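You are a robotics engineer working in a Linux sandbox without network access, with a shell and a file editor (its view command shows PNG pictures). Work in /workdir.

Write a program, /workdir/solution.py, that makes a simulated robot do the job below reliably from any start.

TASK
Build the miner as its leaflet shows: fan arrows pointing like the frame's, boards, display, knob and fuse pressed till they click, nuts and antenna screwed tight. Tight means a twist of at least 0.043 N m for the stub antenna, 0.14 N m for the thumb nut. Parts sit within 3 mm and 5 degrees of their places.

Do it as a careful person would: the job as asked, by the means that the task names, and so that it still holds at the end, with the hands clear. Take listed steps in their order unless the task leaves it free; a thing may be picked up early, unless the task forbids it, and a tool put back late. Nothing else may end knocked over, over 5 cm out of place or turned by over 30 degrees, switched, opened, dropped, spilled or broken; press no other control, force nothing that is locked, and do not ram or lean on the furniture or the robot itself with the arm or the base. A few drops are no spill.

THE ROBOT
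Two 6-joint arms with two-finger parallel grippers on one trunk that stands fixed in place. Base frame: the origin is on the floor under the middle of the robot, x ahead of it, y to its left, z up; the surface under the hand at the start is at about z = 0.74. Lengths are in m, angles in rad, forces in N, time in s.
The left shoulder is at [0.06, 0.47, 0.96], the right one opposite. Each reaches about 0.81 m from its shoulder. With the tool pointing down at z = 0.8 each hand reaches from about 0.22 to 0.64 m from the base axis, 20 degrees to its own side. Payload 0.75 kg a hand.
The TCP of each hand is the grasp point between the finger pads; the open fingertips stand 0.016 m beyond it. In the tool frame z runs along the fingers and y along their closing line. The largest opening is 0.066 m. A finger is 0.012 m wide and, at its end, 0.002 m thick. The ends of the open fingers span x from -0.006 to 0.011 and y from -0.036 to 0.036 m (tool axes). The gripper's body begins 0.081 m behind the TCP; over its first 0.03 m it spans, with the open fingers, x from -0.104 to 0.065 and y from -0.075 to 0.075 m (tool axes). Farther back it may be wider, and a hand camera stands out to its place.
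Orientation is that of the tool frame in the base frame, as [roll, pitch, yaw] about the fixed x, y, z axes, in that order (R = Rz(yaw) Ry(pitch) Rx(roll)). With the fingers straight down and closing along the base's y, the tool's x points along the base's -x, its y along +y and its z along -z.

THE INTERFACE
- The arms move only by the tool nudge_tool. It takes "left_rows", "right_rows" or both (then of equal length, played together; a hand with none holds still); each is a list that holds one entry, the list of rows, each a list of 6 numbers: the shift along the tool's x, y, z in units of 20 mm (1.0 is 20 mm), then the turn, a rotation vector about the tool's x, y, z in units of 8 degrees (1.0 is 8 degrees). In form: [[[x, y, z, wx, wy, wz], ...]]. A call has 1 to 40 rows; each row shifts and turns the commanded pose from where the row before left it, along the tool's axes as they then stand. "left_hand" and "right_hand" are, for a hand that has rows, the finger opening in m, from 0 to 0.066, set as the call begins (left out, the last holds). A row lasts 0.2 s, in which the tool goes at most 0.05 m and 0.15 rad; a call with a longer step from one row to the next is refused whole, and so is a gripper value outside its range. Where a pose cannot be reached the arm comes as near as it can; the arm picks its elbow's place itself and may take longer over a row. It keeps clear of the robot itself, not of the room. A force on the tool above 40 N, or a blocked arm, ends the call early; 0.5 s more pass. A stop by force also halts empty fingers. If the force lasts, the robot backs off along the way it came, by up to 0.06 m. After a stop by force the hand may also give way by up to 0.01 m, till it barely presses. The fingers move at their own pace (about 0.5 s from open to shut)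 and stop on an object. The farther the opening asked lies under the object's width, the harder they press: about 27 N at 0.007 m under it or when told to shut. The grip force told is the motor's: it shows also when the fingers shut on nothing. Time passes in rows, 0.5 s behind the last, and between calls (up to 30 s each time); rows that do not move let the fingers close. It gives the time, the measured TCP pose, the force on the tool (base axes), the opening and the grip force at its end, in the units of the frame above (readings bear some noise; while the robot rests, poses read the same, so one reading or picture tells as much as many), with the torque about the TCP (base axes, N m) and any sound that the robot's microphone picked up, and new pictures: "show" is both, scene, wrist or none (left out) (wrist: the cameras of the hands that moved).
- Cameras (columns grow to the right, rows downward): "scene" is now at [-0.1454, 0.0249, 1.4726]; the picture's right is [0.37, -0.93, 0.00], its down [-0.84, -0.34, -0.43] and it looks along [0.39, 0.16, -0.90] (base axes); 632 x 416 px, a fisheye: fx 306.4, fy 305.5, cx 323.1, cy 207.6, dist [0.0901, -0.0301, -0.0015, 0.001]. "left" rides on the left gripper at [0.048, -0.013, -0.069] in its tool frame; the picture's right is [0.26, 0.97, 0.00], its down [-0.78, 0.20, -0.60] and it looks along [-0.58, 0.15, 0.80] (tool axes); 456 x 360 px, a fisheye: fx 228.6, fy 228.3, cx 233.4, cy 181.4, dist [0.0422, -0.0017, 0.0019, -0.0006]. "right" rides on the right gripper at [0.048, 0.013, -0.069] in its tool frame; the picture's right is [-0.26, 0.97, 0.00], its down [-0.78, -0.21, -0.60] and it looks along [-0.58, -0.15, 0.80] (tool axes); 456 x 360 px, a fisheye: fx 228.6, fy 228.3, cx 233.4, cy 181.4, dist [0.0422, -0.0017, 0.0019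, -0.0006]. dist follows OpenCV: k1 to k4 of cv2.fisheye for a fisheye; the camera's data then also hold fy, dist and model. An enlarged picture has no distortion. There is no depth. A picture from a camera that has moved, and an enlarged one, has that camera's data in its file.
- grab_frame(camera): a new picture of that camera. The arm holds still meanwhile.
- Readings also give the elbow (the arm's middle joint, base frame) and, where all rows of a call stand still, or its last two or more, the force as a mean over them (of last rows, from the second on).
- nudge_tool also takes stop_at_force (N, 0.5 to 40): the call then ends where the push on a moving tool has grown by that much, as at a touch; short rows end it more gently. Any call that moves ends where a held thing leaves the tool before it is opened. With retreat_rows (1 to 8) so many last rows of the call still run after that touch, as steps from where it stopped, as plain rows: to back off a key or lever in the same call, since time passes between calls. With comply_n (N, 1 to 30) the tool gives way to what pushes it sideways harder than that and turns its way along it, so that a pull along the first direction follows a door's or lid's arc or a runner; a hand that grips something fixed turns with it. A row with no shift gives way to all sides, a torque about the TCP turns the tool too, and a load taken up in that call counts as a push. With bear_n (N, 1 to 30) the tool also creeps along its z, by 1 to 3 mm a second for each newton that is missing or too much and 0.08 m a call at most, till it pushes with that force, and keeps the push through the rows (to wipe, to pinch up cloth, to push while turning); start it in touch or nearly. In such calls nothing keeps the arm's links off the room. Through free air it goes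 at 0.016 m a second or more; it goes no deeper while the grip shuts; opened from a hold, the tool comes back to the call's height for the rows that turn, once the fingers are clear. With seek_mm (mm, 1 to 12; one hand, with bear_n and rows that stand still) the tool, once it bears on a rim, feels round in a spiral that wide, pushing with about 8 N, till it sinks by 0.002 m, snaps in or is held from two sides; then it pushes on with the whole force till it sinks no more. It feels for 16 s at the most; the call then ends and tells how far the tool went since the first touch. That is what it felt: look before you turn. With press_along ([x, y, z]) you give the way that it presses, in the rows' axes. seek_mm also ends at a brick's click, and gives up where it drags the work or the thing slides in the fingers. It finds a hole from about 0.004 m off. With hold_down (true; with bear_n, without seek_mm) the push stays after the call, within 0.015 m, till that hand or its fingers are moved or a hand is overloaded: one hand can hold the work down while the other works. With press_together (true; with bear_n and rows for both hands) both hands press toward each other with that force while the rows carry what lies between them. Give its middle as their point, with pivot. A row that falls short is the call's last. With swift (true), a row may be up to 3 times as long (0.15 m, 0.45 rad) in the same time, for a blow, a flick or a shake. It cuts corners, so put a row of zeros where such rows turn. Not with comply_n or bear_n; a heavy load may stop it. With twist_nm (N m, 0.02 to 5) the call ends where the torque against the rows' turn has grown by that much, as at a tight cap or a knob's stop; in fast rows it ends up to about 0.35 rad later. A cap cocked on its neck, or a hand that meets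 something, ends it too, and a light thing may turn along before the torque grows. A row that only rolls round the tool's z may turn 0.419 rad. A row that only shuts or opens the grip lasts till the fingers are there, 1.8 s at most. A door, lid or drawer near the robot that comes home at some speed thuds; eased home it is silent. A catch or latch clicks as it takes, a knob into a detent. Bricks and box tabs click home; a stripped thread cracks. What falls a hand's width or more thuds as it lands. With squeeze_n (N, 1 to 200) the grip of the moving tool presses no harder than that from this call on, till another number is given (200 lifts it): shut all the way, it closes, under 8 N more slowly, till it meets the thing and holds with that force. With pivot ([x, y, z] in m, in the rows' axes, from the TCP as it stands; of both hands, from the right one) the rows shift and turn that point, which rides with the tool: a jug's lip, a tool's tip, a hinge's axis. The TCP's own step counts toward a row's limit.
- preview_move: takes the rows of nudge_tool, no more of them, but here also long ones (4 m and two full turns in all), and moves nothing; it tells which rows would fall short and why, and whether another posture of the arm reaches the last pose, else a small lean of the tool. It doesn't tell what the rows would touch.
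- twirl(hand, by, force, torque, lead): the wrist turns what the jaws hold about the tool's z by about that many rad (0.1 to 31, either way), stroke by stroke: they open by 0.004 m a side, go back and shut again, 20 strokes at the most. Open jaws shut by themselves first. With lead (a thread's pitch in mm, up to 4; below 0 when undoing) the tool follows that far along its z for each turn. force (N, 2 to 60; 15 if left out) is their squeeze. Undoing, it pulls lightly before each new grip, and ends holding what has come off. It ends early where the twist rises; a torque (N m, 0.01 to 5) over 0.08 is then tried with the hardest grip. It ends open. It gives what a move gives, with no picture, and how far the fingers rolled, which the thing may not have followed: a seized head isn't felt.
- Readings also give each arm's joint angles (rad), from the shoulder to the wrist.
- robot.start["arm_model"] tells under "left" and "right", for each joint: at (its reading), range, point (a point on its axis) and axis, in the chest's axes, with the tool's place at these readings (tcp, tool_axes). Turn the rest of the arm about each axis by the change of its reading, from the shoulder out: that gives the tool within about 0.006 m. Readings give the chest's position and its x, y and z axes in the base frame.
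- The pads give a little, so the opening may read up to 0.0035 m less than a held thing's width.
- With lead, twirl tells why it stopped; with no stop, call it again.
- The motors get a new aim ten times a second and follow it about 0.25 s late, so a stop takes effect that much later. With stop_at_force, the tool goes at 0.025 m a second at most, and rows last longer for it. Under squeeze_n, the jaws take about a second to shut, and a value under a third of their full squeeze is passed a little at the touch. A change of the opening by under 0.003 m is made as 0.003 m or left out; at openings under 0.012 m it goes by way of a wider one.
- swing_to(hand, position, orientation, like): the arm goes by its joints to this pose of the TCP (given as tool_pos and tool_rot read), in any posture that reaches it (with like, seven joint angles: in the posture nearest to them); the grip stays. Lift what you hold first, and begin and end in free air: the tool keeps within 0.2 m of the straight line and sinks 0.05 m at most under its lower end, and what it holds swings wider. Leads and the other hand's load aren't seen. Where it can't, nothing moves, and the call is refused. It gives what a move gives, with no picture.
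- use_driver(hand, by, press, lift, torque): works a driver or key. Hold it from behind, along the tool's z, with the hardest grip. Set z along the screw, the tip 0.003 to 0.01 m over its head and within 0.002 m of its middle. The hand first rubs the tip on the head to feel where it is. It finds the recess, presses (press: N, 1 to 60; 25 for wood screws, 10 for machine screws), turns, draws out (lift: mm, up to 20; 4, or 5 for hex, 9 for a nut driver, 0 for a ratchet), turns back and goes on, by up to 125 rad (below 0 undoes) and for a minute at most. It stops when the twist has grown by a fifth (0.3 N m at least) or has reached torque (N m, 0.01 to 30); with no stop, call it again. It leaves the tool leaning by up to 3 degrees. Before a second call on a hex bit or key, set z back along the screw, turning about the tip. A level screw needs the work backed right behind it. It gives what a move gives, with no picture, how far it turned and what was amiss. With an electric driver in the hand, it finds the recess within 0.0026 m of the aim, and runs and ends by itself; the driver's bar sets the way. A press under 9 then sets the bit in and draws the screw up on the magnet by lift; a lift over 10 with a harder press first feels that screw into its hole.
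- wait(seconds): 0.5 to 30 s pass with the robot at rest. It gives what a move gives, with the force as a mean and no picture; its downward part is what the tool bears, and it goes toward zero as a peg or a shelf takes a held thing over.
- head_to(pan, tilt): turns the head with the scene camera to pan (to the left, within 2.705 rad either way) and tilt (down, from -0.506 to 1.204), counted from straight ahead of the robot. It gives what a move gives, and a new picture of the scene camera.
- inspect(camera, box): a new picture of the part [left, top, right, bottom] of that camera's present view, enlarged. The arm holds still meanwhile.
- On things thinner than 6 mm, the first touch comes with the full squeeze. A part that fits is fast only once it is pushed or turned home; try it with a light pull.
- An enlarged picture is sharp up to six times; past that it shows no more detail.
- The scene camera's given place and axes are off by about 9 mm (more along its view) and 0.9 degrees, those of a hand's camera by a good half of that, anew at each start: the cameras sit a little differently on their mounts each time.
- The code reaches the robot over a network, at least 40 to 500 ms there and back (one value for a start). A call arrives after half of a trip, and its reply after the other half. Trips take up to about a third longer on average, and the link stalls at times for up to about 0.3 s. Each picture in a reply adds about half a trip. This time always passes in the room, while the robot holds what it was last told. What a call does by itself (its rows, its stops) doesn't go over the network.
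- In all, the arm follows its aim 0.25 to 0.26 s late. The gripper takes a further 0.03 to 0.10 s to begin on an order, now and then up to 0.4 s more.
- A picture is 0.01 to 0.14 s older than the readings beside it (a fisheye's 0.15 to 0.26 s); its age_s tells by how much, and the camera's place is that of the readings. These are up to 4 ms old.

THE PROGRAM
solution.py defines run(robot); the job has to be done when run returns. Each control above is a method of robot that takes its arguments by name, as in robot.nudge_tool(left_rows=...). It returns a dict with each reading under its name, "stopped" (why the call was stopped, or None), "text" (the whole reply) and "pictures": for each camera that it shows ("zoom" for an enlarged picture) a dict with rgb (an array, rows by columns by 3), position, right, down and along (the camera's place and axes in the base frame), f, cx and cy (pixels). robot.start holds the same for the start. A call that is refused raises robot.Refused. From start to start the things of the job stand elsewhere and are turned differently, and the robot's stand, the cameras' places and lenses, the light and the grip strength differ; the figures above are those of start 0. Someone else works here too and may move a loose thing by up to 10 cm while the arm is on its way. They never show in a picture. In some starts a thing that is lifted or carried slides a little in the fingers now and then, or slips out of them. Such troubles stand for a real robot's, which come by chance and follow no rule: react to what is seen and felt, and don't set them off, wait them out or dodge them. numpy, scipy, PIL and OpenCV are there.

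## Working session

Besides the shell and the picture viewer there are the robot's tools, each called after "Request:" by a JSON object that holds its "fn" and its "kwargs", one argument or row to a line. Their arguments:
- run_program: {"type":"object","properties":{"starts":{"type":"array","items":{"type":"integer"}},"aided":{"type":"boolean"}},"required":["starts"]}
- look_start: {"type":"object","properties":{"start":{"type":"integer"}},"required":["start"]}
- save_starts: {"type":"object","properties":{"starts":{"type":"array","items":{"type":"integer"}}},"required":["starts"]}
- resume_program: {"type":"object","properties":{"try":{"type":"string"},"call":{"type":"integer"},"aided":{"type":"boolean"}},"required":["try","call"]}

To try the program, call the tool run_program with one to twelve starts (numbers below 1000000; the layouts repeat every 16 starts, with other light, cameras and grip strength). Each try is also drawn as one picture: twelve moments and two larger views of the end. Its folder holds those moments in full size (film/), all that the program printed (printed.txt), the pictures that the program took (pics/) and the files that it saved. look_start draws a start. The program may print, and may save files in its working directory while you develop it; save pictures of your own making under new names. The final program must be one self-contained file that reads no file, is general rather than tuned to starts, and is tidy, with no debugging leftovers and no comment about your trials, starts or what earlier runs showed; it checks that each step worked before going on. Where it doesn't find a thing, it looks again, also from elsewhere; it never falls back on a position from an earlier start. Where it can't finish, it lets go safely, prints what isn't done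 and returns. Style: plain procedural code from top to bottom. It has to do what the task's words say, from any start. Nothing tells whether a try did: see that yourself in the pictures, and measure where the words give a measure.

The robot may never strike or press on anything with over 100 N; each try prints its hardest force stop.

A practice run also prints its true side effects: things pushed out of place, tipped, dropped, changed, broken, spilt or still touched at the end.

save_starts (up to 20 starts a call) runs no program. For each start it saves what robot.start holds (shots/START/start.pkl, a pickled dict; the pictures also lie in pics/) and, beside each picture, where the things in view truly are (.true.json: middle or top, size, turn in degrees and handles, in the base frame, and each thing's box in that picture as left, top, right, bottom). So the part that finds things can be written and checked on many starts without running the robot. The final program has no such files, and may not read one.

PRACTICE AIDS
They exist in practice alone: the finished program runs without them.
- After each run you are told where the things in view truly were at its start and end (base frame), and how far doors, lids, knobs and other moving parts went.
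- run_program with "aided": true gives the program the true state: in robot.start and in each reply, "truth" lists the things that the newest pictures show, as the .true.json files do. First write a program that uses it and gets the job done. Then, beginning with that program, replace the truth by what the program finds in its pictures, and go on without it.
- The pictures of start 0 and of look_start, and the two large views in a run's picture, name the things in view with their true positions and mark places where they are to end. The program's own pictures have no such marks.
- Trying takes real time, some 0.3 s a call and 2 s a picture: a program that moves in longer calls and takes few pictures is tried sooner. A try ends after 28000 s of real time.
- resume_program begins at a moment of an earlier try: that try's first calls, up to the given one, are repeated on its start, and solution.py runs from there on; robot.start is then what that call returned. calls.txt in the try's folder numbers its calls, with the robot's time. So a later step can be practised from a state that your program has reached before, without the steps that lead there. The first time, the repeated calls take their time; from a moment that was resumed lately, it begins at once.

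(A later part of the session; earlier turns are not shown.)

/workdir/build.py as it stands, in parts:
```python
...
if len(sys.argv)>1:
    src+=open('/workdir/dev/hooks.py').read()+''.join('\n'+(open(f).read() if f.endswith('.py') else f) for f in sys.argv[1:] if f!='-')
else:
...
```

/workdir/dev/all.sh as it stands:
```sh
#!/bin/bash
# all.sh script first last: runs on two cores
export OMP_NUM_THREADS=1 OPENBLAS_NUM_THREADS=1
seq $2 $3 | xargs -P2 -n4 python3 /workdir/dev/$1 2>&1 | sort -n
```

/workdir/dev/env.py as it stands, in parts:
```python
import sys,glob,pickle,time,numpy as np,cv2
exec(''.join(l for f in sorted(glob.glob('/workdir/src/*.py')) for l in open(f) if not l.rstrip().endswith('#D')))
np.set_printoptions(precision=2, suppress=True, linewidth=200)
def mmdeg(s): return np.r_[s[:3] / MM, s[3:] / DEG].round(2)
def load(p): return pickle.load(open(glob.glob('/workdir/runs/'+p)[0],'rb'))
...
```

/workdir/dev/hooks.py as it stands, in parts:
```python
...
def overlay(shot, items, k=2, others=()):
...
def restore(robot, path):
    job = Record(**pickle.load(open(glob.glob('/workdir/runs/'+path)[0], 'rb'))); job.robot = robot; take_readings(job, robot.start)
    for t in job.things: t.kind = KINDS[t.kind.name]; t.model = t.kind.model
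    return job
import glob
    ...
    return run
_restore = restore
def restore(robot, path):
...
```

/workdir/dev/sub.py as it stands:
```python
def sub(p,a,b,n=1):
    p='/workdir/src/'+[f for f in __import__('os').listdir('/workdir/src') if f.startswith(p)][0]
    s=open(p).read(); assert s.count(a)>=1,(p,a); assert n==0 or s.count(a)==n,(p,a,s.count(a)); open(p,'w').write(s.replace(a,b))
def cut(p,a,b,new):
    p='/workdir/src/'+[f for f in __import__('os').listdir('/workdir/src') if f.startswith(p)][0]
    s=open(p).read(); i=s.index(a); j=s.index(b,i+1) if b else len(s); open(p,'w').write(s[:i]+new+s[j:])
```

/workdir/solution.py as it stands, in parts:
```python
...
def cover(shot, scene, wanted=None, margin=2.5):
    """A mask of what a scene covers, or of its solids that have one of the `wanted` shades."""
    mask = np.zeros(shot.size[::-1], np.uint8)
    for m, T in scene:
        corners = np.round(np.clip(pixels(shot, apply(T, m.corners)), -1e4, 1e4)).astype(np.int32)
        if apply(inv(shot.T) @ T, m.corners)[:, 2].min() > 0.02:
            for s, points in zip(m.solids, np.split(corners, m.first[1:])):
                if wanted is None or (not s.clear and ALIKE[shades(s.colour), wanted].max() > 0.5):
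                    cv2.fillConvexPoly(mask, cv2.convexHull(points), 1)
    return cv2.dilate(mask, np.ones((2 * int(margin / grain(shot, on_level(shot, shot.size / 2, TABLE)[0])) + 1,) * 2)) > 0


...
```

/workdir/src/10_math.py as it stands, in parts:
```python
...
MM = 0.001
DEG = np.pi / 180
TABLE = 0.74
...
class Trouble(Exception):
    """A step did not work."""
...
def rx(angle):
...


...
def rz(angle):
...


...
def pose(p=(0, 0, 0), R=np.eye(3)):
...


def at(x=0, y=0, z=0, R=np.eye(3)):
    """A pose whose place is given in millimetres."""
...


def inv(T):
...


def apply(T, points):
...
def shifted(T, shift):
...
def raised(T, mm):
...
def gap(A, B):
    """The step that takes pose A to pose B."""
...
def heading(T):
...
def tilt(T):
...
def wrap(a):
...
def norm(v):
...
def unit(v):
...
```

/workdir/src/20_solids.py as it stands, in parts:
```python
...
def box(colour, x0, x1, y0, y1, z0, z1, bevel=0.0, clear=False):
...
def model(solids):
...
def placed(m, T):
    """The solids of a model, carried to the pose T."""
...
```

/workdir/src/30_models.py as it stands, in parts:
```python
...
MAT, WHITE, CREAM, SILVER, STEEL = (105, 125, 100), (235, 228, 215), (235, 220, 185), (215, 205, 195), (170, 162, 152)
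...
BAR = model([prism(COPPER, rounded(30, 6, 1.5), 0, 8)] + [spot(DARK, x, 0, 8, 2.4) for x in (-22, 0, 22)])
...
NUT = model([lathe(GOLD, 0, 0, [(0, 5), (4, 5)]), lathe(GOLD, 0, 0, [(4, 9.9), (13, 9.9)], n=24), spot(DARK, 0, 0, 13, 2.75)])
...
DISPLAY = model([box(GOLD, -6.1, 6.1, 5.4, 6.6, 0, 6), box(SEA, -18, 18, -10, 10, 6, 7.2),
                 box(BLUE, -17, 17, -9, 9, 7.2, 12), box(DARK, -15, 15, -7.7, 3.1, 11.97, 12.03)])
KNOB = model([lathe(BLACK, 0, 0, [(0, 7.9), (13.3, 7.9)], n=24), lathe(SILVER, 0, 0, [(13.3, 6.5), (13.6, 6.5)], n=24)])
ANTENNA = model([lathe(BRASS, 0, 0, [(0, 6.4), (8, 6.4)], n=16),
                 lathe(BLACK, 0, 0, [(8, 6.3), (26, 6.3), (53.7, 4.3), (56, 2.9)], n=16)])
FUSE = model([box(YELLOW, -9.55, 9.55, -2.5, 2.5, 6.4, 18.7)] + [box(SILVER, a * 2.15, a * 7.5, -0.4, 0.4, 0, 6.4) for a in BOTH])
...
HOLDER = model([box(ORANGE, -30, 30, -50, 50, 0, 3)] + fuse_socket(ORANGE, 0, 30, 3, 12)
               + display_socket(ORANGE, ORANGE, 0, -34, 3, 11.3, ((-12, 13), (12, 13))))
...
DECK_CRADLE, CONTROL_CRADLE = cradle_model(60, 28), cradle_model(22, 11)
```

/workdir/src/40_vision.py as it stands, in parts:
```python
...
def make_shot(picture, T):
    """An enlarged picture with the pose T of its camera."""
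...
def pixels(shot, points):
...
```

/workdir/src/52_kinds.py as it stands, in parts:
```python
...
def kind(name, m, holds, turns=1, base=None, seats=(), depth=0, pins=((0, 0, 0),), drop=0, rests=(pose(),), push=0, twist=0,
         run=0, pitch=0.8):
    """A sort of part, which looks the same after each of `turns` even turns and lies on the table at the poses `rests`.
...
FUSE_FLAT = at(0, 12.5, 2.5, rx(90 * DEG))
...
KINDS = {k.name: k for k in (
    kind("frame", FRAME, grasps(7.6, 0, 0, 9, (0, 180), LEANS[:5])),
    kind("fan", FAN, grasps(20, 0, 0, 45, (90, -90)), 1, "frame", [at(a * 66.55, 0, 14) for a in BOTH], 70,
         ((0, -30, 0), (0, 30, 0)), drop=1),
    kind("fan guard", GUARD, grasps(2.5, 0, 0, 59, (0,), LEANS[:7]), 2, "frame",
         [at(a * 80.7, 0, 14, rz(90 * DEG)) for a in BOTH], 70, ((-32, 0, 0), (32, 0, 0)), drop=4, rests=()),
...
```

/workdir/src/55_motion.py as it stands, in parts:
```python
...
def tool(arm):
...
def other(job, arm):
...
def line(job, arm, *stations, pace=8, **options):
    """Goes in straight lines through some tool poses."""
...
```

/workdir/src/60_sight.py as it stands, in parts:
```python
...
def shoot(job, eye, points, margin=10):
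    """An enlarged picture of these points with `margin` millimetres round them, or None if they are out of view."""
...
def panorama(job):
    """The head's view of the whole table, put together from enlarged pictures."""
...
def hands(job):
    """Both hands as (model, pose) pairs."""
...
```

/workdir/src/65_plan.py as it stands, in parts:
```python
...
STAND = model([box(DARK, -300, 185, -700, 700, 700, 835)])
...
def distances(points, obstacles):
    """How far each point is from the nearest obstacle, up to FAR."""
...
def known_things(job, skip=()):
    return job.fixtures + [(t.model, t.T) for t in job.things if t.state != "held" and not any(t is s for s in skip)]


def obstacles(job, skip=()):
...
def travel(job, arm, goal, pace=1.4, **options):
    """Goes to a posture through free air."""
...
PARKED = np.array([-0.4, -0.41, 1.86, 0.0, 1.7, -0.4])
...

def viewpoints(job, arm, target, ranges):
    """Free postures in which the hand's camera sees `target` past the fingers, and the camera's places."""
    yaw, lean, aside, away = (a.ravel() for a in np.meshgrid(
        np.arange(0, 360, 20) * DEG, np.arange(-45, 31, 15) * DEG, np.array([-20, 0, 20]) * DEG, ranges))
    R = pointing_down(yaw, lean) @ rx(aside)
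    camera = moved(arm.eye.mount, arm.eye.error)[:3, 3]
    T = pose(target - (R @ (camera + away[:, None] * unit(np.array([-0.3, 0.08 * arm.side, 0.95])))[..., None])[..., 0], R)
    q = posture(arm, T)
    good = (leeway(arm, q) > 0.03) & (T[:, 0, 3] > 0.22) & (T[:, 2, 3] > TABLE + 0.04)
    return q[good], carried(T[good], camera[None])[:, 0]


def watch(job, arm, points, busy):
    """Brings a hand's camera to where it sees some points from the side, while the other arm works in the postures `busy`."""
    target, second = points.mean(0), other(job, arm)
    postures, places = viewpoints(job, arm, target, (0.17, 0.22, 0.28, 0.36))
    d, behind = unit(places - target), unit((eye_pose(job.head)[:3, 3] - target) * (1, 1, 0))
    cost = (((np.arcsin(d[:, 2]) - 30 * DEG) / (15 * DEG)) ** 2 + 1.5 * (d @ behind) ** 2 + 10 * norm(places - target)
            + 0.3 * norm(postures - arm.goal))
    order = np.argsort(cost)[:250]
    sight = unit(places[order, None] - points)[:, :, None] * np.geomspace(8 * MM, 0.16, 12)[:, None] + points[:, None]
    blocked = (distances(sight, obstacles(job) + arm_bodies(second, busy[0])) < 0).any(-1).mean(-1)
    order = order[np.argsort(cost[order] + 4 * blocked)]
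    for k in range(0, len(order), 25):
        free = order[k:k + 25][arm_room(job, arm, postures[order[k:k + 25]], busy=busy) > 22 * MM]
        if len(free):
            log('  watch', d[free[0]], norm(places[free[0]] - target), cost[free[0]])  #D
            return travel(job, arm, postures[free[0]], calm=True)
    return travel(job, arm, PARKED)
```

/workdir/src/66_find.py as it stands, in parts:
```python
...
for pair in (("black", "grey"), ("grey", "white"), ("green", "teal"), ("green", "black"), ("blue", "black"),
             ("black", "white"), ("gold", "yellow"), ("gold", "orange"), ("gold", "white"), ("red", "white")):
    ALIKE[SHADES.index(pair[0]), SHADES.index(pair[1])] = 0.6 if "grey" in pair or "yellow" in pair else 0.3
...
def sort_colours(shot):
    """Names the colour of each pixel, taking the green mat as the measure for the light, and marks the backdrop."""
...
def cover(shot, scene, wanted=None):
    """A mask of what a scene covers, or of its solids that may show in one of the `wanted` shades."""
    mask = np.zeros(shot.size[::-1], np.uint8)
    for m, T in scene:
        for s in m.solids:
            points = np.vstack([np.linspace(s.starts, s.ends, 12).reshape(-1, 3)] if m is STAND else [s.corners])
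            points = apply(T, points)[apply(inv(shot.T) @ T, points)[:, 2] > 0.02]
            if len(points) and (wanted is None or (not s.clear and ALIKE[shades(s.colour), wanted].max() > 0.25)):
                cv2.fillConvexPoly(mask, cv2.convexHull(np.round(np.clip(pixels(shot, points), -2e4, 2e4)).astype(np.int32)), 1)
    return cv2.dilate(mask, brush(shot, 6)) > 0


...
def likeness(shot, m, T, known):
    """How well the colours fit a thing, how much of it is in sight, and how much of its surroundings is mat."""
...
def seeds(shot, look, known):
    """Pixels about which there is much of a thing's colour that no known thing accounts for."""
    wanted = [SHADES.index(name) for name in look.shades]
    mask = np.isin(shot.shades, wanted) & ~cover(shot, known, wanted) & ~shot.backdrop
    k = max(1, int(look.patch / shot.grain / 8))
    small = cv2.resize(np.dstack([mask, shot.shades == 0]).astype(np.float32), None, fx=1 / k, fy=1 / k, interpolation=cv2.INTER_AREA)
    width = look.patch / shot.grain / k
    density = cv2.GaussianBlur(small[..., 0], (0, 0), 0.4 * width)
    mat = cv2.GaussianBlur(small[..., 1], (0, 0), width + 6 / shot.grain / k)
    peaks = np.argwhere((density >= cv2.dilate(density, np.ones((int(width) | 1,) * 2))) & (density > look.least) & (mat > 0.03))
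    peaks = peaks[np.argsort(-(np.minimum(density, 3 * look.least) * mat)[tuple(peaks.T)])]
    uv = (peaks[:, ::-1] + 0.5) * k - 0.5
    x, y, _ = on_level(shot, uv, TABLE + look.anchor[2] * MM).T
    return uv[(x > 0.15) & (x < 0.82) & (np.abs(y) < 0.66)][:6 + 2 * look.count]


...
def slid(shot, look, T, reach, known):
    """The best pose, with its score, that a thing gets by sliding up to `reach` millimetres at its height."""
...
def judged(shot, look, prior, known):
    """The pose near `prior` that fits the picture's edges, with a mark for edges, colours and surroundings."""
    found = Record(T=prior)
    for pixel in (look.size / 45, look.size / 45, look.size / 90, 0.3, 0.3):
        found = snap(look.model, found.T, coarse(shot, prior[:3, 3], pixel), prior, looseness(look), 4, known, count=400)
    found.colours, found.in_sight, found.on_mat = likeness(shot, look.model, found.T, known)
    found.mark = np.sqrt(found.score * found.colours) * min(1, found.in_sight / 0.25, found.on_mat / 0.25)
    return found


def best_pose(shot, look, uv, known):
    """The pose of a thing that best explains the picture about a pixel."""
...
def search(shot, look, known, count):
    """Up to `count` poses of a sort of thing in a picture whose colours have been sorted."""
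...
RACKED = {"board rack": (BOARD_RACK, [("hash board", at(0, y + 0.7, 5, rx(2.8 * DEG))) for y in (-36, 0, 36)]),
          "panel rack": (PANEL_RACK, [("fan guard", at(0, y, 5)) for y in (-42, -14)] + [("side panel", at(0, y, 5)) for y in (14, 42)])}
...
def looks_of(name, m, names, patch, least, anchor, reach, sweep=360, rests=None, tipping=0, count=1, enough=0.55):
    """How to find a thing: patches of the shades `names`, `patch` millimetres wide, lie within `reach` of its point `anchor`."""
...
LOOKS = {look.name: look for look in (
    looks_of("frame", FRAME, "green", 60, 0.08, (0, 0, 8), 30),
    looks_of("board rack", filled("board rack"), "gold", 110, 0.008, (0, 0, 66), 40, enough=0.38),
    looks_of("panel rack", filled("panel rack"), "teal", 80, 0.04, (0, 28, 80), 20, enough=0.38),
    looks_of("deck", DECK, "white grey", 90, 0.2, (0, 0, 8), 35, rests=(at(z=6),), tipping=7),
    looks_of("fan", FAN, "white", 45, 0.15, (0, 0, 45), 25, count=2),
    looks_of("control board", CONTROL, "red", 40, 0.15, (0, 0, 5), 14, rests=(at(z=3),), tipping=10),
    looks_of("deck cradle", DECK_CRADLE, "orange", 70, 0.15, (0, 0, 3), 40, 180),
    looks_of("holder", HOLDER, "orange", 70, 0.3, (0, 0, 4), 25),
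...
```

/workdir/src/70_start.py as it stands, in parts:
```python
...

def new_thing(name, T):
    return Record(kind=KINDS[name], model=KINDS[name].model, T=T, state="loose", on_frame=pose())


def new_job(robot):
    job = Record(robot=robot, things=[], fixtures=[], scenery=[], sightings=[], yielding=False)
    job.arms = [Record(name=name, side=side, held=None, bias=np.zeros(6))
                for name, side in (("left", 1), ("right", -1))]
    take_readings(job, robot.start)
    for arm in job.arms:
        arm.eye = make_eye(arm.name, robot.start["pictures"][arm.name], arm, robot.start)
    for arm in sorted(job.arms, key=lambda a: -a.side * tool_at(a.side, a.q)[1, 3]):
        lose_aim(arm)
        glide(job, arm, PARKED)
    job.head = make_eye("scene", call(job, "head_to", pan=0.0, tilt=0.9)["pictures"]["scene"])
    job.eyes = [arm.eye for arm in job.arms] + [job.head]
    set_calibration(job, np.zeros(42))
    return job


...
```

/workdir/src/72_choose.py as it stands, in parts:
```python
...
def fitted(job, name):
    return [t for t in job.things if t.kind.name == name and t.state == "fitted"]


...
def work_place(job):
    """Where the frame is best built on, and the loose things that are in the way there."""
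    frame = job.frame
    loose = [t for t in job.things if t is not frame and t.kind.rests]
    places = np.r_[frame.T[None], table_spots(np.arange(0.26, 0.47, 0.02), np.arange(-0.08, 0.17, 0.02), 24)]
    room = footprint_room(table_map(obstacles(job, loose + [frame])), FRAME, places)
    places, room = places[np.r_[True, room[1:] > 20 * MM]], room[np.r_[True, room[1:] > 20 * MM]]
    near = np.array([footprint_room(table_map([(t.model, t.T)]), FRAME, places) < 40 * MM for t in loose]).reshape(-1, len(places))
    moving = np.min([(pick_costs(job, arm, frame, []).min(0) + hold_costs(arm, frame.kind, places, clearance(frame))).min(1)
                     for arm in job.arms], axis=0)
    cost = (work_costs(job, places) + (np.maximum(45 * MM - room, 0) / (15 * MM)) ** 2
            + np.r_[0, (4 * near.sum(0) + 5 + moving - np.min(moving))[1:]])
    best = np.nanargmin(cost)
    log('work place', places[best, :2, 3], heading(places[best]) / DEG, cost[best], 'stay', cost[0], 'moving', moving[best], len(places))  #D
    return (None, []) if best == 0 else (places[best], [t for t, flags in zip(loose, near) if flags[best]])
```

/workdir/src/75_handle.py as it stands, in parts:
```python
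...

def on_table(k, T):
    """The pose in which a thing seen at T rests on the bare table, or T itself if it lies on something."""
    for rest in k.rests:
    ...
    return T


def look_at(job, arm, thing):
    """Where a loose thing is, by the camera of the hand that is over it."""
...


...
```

View /tmp/w.jpg

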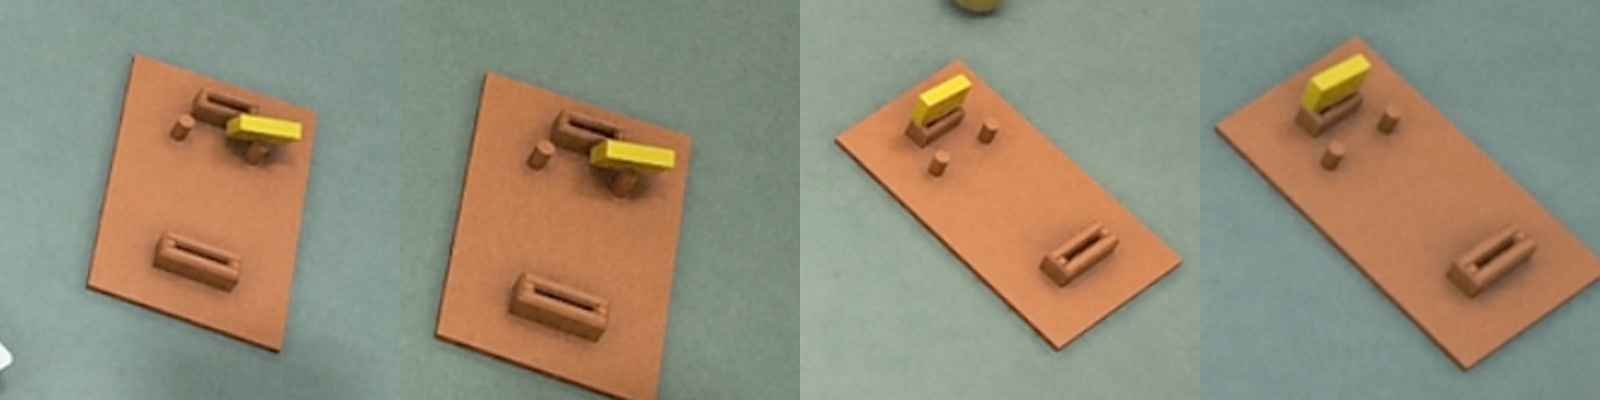

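```bash
cd /workdir && cat > /tmp/e.py <<'EOF'
exec(open('/workdir/dev/sub.py').read())
sub('66','''    found.mark = np.sqrt(found.score * found.colours) * min(1, found.in_sight / 0.25, found.on_mat / 0.25)''',
'''    found.mark = np.sqrt(found.score * found.colours) * min(found.in_sight / 0.3, 0.75 + found.in_sight / 4, found.on_mat / 0.25)''')
cut('66','''    looks_of("deck cradle"''',None,'''    looks_of("holder", HOLDER, "orange", 70, 0.3, (0, 0, 4), 25, enough=0.6),
    looks_of("deck cradle", DECK_CRADLE, "orange", 70, 0.15, (0, 0, 3), 40, 180),
    looks_of("control cradle", CONTROL_CRADLE, "orange", 30, 0.2, (0, 0, 5), 14, 180),
    looks_of("bus bar", BAR, "orange", 30, 0.12, (0, 0, 6), 20, 180, count=2),
    looks_of("display", DISPLAY, "blue", 24, 0.06, (0, 0, 7), 10),
    looks_of("thumb nut", NUT, "gold", 18, 0.15, (0, 0, 9), 9, 1, count=2),
    looks_of("fuse", FUSE, "yellow gold", 14, 0.1, (0, 0, 8), 14, rests=(FUSE_FLAT, at(z=6), at(z=3.5, R=rx(20 * DEG)))),
    looks_of("antenna", ANTENNA, "black", 24, 0.15, (0, 0, 28), 22, 1),
    looks_of("knob", KNOB, "black grey white", 14, 0.2, (0, 0, 6), 12, 1))}


''')
sub('65','return job.fixtures + [(t.model','return [(t.model')
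sub('65','''def watch(job, arm, points, busy):
    """Brings a hand's camera to where it sees some points from the side, while the other arm works in the postures `busy`."""''',
'''def watch(job, arm, points, busy, slope=30, ranges=(0.17, 0.22, 0.28, 0.36)):
    """Brings a hand's camera to where it looks down on some points, while the other arm works in the postures `busy`."""''')
sub('65','viewpoints(job, arm, target, (0.17, 0.22, 0.28, 0.36))','viewpoints(job, arm, target, ranges)')
sub('65','(np.arcsin(d[:, 2]) - 30 * DEG)','(np.arcsin(d[:, 2]) - slope * DEG)')
sub('65','''    return travel(job, arm, PARKED)
''','''    return travel(job, arm, PARKED)


def park(job):
    for arm in sorted(job.arms, key=lambda a: -tool(a)[2, 3]):
        travel(job, arm, PARKED, **({} if arm.held else {"opening": 66}))
''')
cut('70','def new_thing','def new_job','')
sub('70','fixtures=[], ','')
sub('70','yielding=False)','yielding=False, surveyed=False)')
sub('72','t.kind.name == name and','t.name == name and')
sub('72','t is not frame and t.kind.rests]','t is not frame and t.kind and t.kind.rests]')
open('/workdir/src/68_stock.py','w').write('''# ---------------------------------------------------------------- keeping track of what lies where

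def new_thing(name, T):
    k = KINDS.get(name)
    return Record(name=name, kind=k, model=(k or LOOKS[name]).model, T=on_table(k, T) if k else T, state="loose",
                  on_frame=pose(), rack=None)


def on_table(k, T):
    """The pose in which a thing seen at T rests on the bare table, or T itself if it lies on something."""
    for rest in k.rests:
        for turned in k.turns[:2]:
            upright = T @ inv(rest @ turned)
            if tilt(upright) < 3 * DEG and abs(upright[2, 3] - TABLE) < 4 * MM:
                return pose((*upright[:2, 3], TABLE), rz(heading(upright))) @ rest @ turned
    return T


def loose(job, name):
    return [t for t in job.things if t.name == name and t.state == "loose"]


def lacking(job, name):
    """How many things of a sort have not been found."""
    return (LOOKS[name].count if name in LOOKS else len(KINDS[name].seats)) - sum(t.name == name for t in job.things)


def forget(job, thing):
    job.things = [t for t in job.things if t is not thing]


def in_view(job, skip=()):
    return [(STAND, pose())] + hands(job) + known_things(job, skip)


def check_known(job, shot):
    """Follows the loose things that have shifted a little, and forgets those that have gone."""
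    for thing in [t for t in job.things if t.state == "loose" and t.name in LOOKS]:
        look, known = LOOKS[thing.name], in_view(job, [thing])
        found = judged(shot, look, slid(shot, look, thing.T, 12, known)[1], known)
        shift = norm(pixels(shot, apply(found.T, look.model.outline)) - pixels(shot, apply(thing.T, look.model.outline))).mean()
        if found.mark > look.enough and shift * shot.grain > 5 and look.sweep > 1:
            thing.T = new_thing(thing.name, found.T).T
        elif found.mark > look.enough and shift * shot.grain > 5:
            thing.T = pose((*found.T[:2, 3], thing.T[2, 3]), thing.T[:3, :3])
        elif found.mark < 0.6 * look.enough and likeness(shot, look.model, thing.T, known)[1] > 0.6:
            log('  gone', thing.name, found.mark)  #D
            forget(job, thing)


def add_missing(job, shot):
    for look in LOOKS.values():
        if lacking(job, look.name):
            job.things += [new_thing(look.name, T) for T in search(shot, look, in_view(job), lacking(job, look.name))]


def walls(outline):
    """Tall boxes behind those sides of an outline that face the robot."""
    boxes = []
    for a, b in zip(outline, np.roll(outline, -1, axis=0)):
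        length, along = norm(b - a) / MM, unit(b - a)
        if length > 30 and along[1] < -0.6:
            boxes.append((model([box(WHITE, 0, length, 0, 120, 0, 280)]), pose((*a, TABLE), rz(np.arctan2(along[1], along[0])))))
    return boxes


def map_the_rest(job, shot):
    """Puts boxes round whatever else stands on the mat, and notes the places that the picture does not make clear."""
    places = np.moveaxis(np.mgrid[0.2:0.84:0.004, -0.66:0.66:0.004, TABLE:TABLE + 0.5][..., 0], 0, -1)
    uv = pixels(shot, places).astype(np.float32)
    mat, hidden = (cv2.remap(mask.astype(np.uint8), uv, None, cv2.INTER_NEAREST) for mask in (shot.shades == 0, cover(shot, in_view(job))))
    table = cv2.fillConvexPoly(np.zeros_like(mat), cv2.convexHull(cv2.findNonZero(cv2.erode(mat, np.ones((5, 5))))), 1)
    strange = cv2.morphologyEx(table & ~mat & ~hidden & 1, cv2.MORPH_OPEN, np.ones((3, 3)))
    job.scenery, job.strange = [], []
    for contour in cv2.findContours(strange, cv2.RETR_EXTERNAL, cv2.CHAIN_APPROX_SIMPLE)[0]:
        points = places[contour[:, 0, 1], contour[:, 0, 0], :2].astype(np.float32)
        if points[:, 0].max() > 0.82:
            job.scenery += walls(cv2.approxPolyDP(cv2.convexHull(points), 0.008, True)[:, 0])
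        else:
            (x, y), (length, width), angle = cv2.minAreaRect(points / np.float32(MM))
            job.scenery.append((model([box(WHITE, -length / 2, length / 2, -width / 2, width / 2, 0, 12)]), at(x, y, TABLE / MM, rz(angle * DEG))))
            job.strange.append((x * MM, y * MM, TABLE))
    blind = raised(pose(places[::5, ::5][(table & hidden)[::5, ::5] > 0]), 8)[:, :3, 3]
    job.blind = blind[(distances(blind, obstacles(job)) > 8 * MM) & (blind[:, 0] < 0.75)]


def survey(job):
    """Parks the arms and brings the list of things up to date by the head's camera."""
    park(job)
    shot = sort_colours(panorama(job))
    check_known(job, shot)
    add_missing(job, shot)
    map_the_rest(job, shot)
    job.surveyed = True
    log_survey(job, shot)  #D


def look_around(job, name):
    """Looks with the hands' cameras where the head sees badly, till no thing of this sort is lacking."""
    places = np.array([*np.repeat(np.reshape(job.strange, (-1, 3)), 20, axis=0), *job.blind])
    while len(places) and lacking(job, name):
        near = norm(places[:, None] - places) < 0.1
        near = near[near.sum(1).argmax()]
        points, places = np.unique(places[near], axis=0), places[~near]
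        arm = job.arms[int(points[:, 1].mean() < 0)]
        watch(job, arm, points[::len(points) // 8 + 1], [other(job, arm).q], 70, (0.22, 0.27, 0.33))
        shot = shoot(job, arm.eye, points, 70)
        if shot:
            add_missing(job, sort_colours(shot))
            log_survey(job, shot)  #D


def unpack_racks(job):
    """Takes the racks apart into themselves and the parts that stand in them."""
    for name, (empty, parts) in RACKED.items():
        for rack in loose(job, name):
            rack.T = pose((*rack.T[:2, 3], TABLE), rz(heading(rack.T)))
            rack.model, rack.state = empty, "fixed"
            for part, T in parts:
                job.things.append(new_thing(part, rack.T @ T))
                job.things[-1].rack = rack


def find_group(job, group):
    """Finds things again that stand together, as the miner's or a rack's do, after they have been pushed elsewhere."""
    park(job)
    shot, origin = sort_colours(panorama(job)), group[0].T
    look = looks_of("", model([s for t in group for s in placed(t.model, inv(origin) @ t.T)]), "", 0, 0, (0, 0, 0), 120)
    found = best_pose(shot, look, pixels(shot, origin[:3, 3]), in_view(job, group))
    log('  group', group[0].name, mmdeg(gap(origin, found.T)), found.mark)  #D
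    if found.mark < 0.35:
        raise Trouble("the %s is not to be seen" % group[0].name)
    for thing in group:
        thing.T = pose((*found.T[:2, 3], TABLE), rz(heading(found.T))) @ inv(origin) @ thing.T


''')
cut('75','def on_table','def look_at','')
s=open('/workdir/dev/hooks.py').read()
s=s[:s.index('_restore = restore')].replace("for t in job.things: t.kind = KINDS[t.kind.name]; t.model = t.kind.model","for t in job.things:\n        if t.kind: t.kind = KINDS[t.name]; t.model = t.kind.model")
s+='''def log_survey(job, shot):
    log('  survey lacking', [n for n in LOOKS if lacking(job, n)], 'scenery', len(job.scenery), 'strange', len(job.strange), 'blind', len(job.blind))
    NPIC[0] += 1; im = overlay(shot, known_things(job), 1)
    for m, T in job.scenery:
        for a, b in zip(pixels(shot, apply(T, m.starts)), pixels(shot, apply(T, m.ends))): cv2.line(im, tuple(map(int, a)), tuple(map(int, b)), (255, 255, 0), 2)
    for p in pixels(shot, job.blind): cv2.circle(im, tuple(map(int, p)), 3, (255, 255, 255), -1)
    cv2.imwrite(f'o{NPIC[0]:03d}_survey.jpg', (im[130:880, 200:2200] if shot.size[0] > 1000 else im)[..., ::-1])
    cv2.imwrite(f'p{NPIC[0]:03d}.jpg', shot.rgb[..., ::-1], [cv2.IMWRITE_JPEG_QUALITY, 97]); pickle.dump(dict(f=shot.f, cx=shot.centre[0], cy=shot.centre[1], T=shot.T), open(f'p{NPIC[0]:03d}.pkl', 'wb'))
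'''
open('/workdir/dev/hooks.py','w').write(s)
EOF
python3 /tmp/e.py; cat > dev/off.py <<'EOF'
"""offline job from a saved panorama"""
import sys,os
os.makedirs('/tmp/off',exist_ok=True); os.chdir('/tmp/off')
exec(open('/workdir/dev/env.py').read().replace("if not l.rstrip().endswith('#D')",""))
exec(open('/workdir/dev/hooks.py').read())
LINES=[]
def log(*a): LINES.append(' '.join(map(str,a)))
def offline(S):
    job=Record(**load(f'06[23]_start{S}/cp_*pan.pkl')); d=load(f'06[23]_start{S}/s001_pan.pkl'); s=sort_colours(make_shot(d['picture'],d['T']))
    add_missing(job,s); map_the_rest(job,s); NPIC[0]=S-1; log_survey(job,s); return job,s
EOF
cat > dev/det.py <<'EOF'
exec(open('/workdir/dev/off.py').read())
TR=pickle.load(open('/workdir/dev/truth.pkl','rb'))
NAMES={'miner frame':'frame','case fan':'fan','copper bus bar':'bus bar','top deck':'deck','thumb nut':'thumb nut','control board':'control board','display module':'display'}
for L in map(int,sys.argv[1:]):
    t=time.time(); LINES.clear(); job,s=offline(L); bad=[]; t=time.time()-t
    for tt in TR[L%16]:
        n=NAMES.get(tt['name']); c=[x.T for x in loose(job,n)]
        if c:
            T=min(c,key=lambda T:norm(T[:2,3]-tt['centre'][:2])); d=norm(T[:2,3]-tt['centre'][:2])/MM; y=wrap(heading(T)-tt['yaw']*DEG)/DEG
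            if d>40 or (abs(y)>10 and n not in('thumb nut','bus bar')): bad.append((n,round(d),round(y)))
    open(f'/tmp/det{L}.txt','w').write('\n'.join(LINES)+'\n'); line=LINES[-1]
    pickle.dump(vars(job),open(f'/tmp/off/job{L}.pkl','wb')); before=[(x,x.T) for x in job.things]; t2=time.time(); check_known(job,s)
    print(L,round(t),round(time.time()-t2),line[16:],'bad',bad,'changed',[x.name for x,T in before if x.T is not T or not any(x is y for y in job.things)])
EOF
dev/all.sh det.py 16 31;  python3 -c "
import cv2,numpy as np
a=[cv2.imread(f'/tmp/off/o0{L}_survey.jpg') for L in (17,21,24,26,27,22)]
cv2.imwrite('/tmp/w.jpg',cv2.resize(np.vstack([np.hstack(a[i:i+2]) for i in (0,2,4)]),None,fx=.45,fy=.45,interpolation=cv2.INTER_AREA))"
```

```text
16 15 1  ['deck cradle'] scenery 4 strange 1 blind 127 bad [] changed []
17 20 1  ['control cradle', 'fuse'] scenery 4 strange 1 blind 69 bad [] changed []
18 19 1  ['thumb nut'] scenery 3 strange 1 blind 70 bad [('thumb nut', 271, -87)] changed []
19 19 1  ['thumb nut'] scenery 5 strange 1 blind 103 bad [] changed []
20 24 1  [] scenery 4 strange 0 blind 102 bad [] changed []
21 16 2  [] scenery 3 strange 0 blind 76 bad [] changed []
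22 18 1  ['deck cradle'] scenery 3 strange 2 blind 116 bad [] changed []
23 17 1  ['deck cradle'] scenery 3 strange 0 blind 175 bad [] changed []
24 15 1  [] scenery 3 strange 0 blind 82 bad [] changed []
25 21 1  ['bus bar'] scenery 3 strange 1 blind 131 bad [('bus bar', 159, 162)] changed []
26 15 1  ['display'] scenery 5 strange 1 blind 76 bad [] changed []
27 18 1  [] scenery 4 strange 1 blind 123 bad [] changed []
28 15 2  ['fuse'] scenery 3 strange 0 blind 112 bad [] changed []
29 14 2  [] scenery 3 strange 0 blind 122 bad [] changed []
30 17 1  [] scenery 3 strange 1 blind 153 bad [] changed []
31 18 1  ['deck cradle'] scenery 4 strange 1 blind 94 bad [] changed []
```

View /tmp/w.jpg

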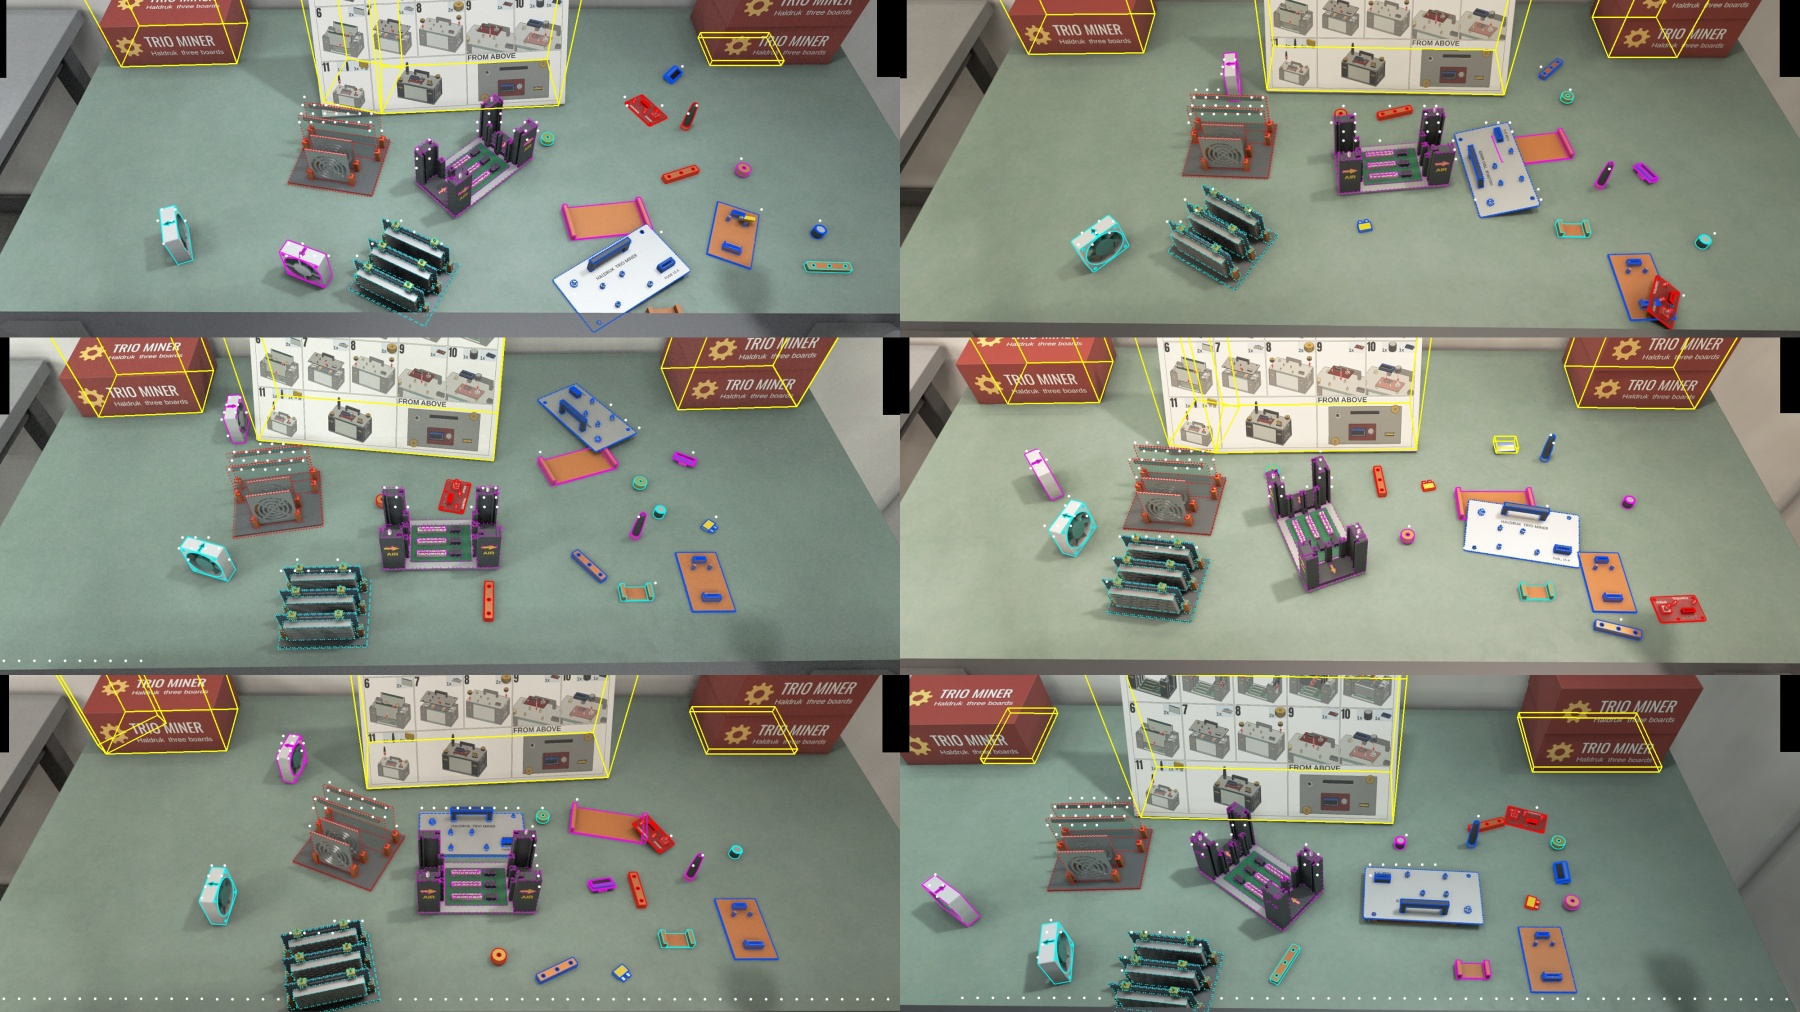

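```bash
cd /workdir && grep -H fuse /tmp/det{17,28}.txt | cut -c6- | grep -v lacking | head; grep -H "nut" /tmp/det18.txt | head -3; grep -H "control board" /tmp/det{18,21,27}.txt | grep -v "\[0\.[012]"; for n in fan deck "control board" "bus bar" display fuse "thumb nut" antenna knob frame holder; do echo -n "$n: "; cat /tmp/det{16..31}.txt | grep "seen $n \[" | sed -E 's/.*\[([01]\.[0-9]*) .*/\1/' | sort -r | awk '$1>0.35{printf "%s ", substr($1,3)}'; echo; done
```

```text
det17.txt:   seen fuse [ 570.19 -402.93  743.52] -8 20 [0.2  0.26 0.14 1.   0.88]
det17.txt:   seen fuse [643.4  -88.28 742.51] -168 90 [0.05 0.46 0.43 0.58 0.03]
det17.txt:   seen fuse [ 543.23 -143.57  743.5 ] 75 20 [0.   0.   0.   0.   0.98]
det17.txt:   seen fuse [ 664.73 -171.44  743.5 ] -78 20 [0.   0.3  0.12 1.   0.  ]
det17.txt:   seen fuse [ 726.03 -187.46  743.5 ] -89 20 [0.   0.37 0.27 1.   0.  ]
det28.txt:   seen fuse [ 640.11 -240.74  743.48] -75 20 [0.2  0.29 0.14 1.   0.91]
/tmp/det18.txt:   seen thumb nut [505.18   9.28 739.96] 0 0 [0.79 0.88 0.76 0.86 0.95]
/tmp/det18.txt:   seen thumb nut [ 392.99 -226.25  740.02] 1 0 [0.42 0.46 0.4  0.94 0.89]
/tmp/det18.txt:  survey lacking ['thumb nut'] scenery 3 strange 1 blind 70
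/tmp/det18.txt:   seen control board [ 372.31 -244.47  743.08] -179 14 [0.78 0.73 0.82 1.   0.73]
/tmp/det21.txt:   seen control board [ 252.6  -431.49  744.61] 150 23 [0.7  0.67 0.76 0.91 0.62]
/tmp/det27.txt:   seen control board [ 506.69 -333.01  744.59] -144 15 [0.75 0.71 0.79 1.   0.8 ]
fan: 86 82 8 78 78 77 77 76 76 75 75 75 75 74 74 73 73 73 73 72 72 72 71 71 71 71 7 7 69 67 65 64 36 
deck: 85 84 83 83 82 81 81 8 8 8 79 78 76 74 72 72 
control board: 83 83 82 81 8 79 78 78 77 77 76 75 75 75 74 7 
bus bar: 84 84 84 84 83 83 83 82 82 82 82 82 82 81 81 81 81 8 8 8 79 78 78 77 77 77 76 7 68 66 62 58 
display: 77 75 75 74 74 73 71 7 69 69 68 67 66 65 59 46 
fuse: 89 88 86 86 85 84 84 83 82 82 81 79 75 74 47 
thumb nut: 86 86 86 86 84 84 84 84 84 83 83 83 83 83 83 83 82 82 81 8 8 79 79 79 79 77 77 76 71 67 44 42 41 39 36 36 36 36 
antenna: 88 87 85 85 84 84 84 84 84 82 82 82 82 81 8 8 41 
knob: 86 84 84 84 83 83 82 82 81 81 8 8 8 79 77 75 56 51 49 48 48 45 43 43 42 42 41 41 4 39 39 39 39 37 37 37 37 36 36 36 
frame: 8 79 79 77 77 77 76 76 75 71 7 69 64 64 61 56 
holder: 84 83 83 82 81 79 78 77 76 75 75 73 72 7 67 64 59 54 51 5 49 49 49 49 48 48 47 
```

```bash
cd /workdir && cat > /tmp/e.py <<'EOF'
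exec(open('/workdir/dev/sub.py').read())
sub('66','''("black", "white"), ("gold", "yellow")''','''("gold", "yellow")''')
sub('66','''wanted].max() > 0.25)''','''wanted].max() > 0.5)''')
sub('66','''~cover(shot, known, wanted) &''','''~cover(shot, known, wanted + [2] * (1 in wanted)) &''')
sub('66','''~cover(shot, known, wanted + [2] * (1 in wanted)) &''','''~cover(shot, known, wanted) &''')
sub('66','ANTENNA, "black", 24','ANTENNA, "black grey", 24')
sub('66','''    found.colours, found.in_sight''','''    ray, sunk = found.T[:3, 3] - shot.T[:3, 3], TABLE - apply(found.T, look.model.corners)[:, 2].min()
    found.T = shifted(found.T, ray * max(sunk, 0) / ray[2])
    found.colours, found.in_sight''')
sub('66','(0, 0, 8), 30),','(0, 0, 8), 30, enough=0.45),')
sub('66','(0, 0, 6), 12, 1))}','(0, 0, 6), 12, 1, enough=0.62))}')
sub('68','if points[:, 0].max() > 0.82:','if points[:, 0].max() > 0.78:')
sub('68','& (blind[:, 0] < 0.75)]','& (np.abs(blind[:, 0] - 0.5) < 0.25)]')
EOF
python3 /tmp/e.py; dev/all.sh det.py 16 31; grep -H fuse /tmp/det{17,28}.txt | cut -c6- | grep -v lacking | grep -v "\[0\.[012]"
```

```text
16 16 1  ['deck cradle'] scenery 4 strange 0 blind 110 bad [] changed []
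17 24 2  ['control cradle'] scenery 4 strange 0 blind 66 bad [] changed []
18 19 1  [] scenery 3 strange 0 blind 73 bad [] changed []
19 22 2  ['thumb nut'] scenery 5 strange 0 blind 102 bad [] changed []
20 27 2  [] scenery 4 strange 0 blind 86 bad [] changed []
21 18 1  [] scenery 3 strange 0 blind 77 bad [] changed []
22 19 2  ['deck cradle'] scenery 3 strange 0 blind 68 bad [] changed []
23 22 2  ['deck cradle'] scenery 3 strange 0 blind 67 bad [] changed []
24 20 1  [] scenery 3 strange 0 blind 70 bad [] changed []
25 24 1  ['bus bar'] scenery 3 strange 0 blind 93 bad [('bus bar', 159, 162)] changed []
26 18 1  ['display'] scenery 5 strange 1 blind 69 bad [] changed []
27 22 1  [] scenery 4 strange 0 blind 64 bad [] changed []
28 18 1  [] scenery 3 strange 0 blind 80 bad [] changed []
29 16 1  [] scenery 3 strange 0 blind 88 bad [] changed []
30 19 1  [] scenery 3 strange 0 blind 69 bad [('deck', 44, -1)] changed []
31 20 1  ['deck cradle'] scenery 4 strange 0 blind 94 bad [] changed []
det17.txt:   seen fuse [ 383.04 -448.25  743.48] -99 20 [0.73 0.66 0.81 0.99 0.78]
det17.txt:   seen fuse [ 543.23 -143.57  743.5 ] 75 20 [0.   0.   0.   0.   0.98]
det17.txt:   seen fuse [424.51 -20.97 742.5 ] 0 90 [0.   0.   0.   0.   0.84]
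det17.txt:   seen fuse [ 664.73 -171.44  743.5 ] -78 20 [0.   0.3  0.12 1.   0.  ]
det17.txt:   seen fuse [ 726.03 -187.46  743.5 ] -89 20 [0.   0.37 0.27 1.   0.  ]
det28.txt:   seen fuse [ 394.81 -319.53  745.91] -57 0 [0.71 0.64 0.79 0.99 0.97]
```

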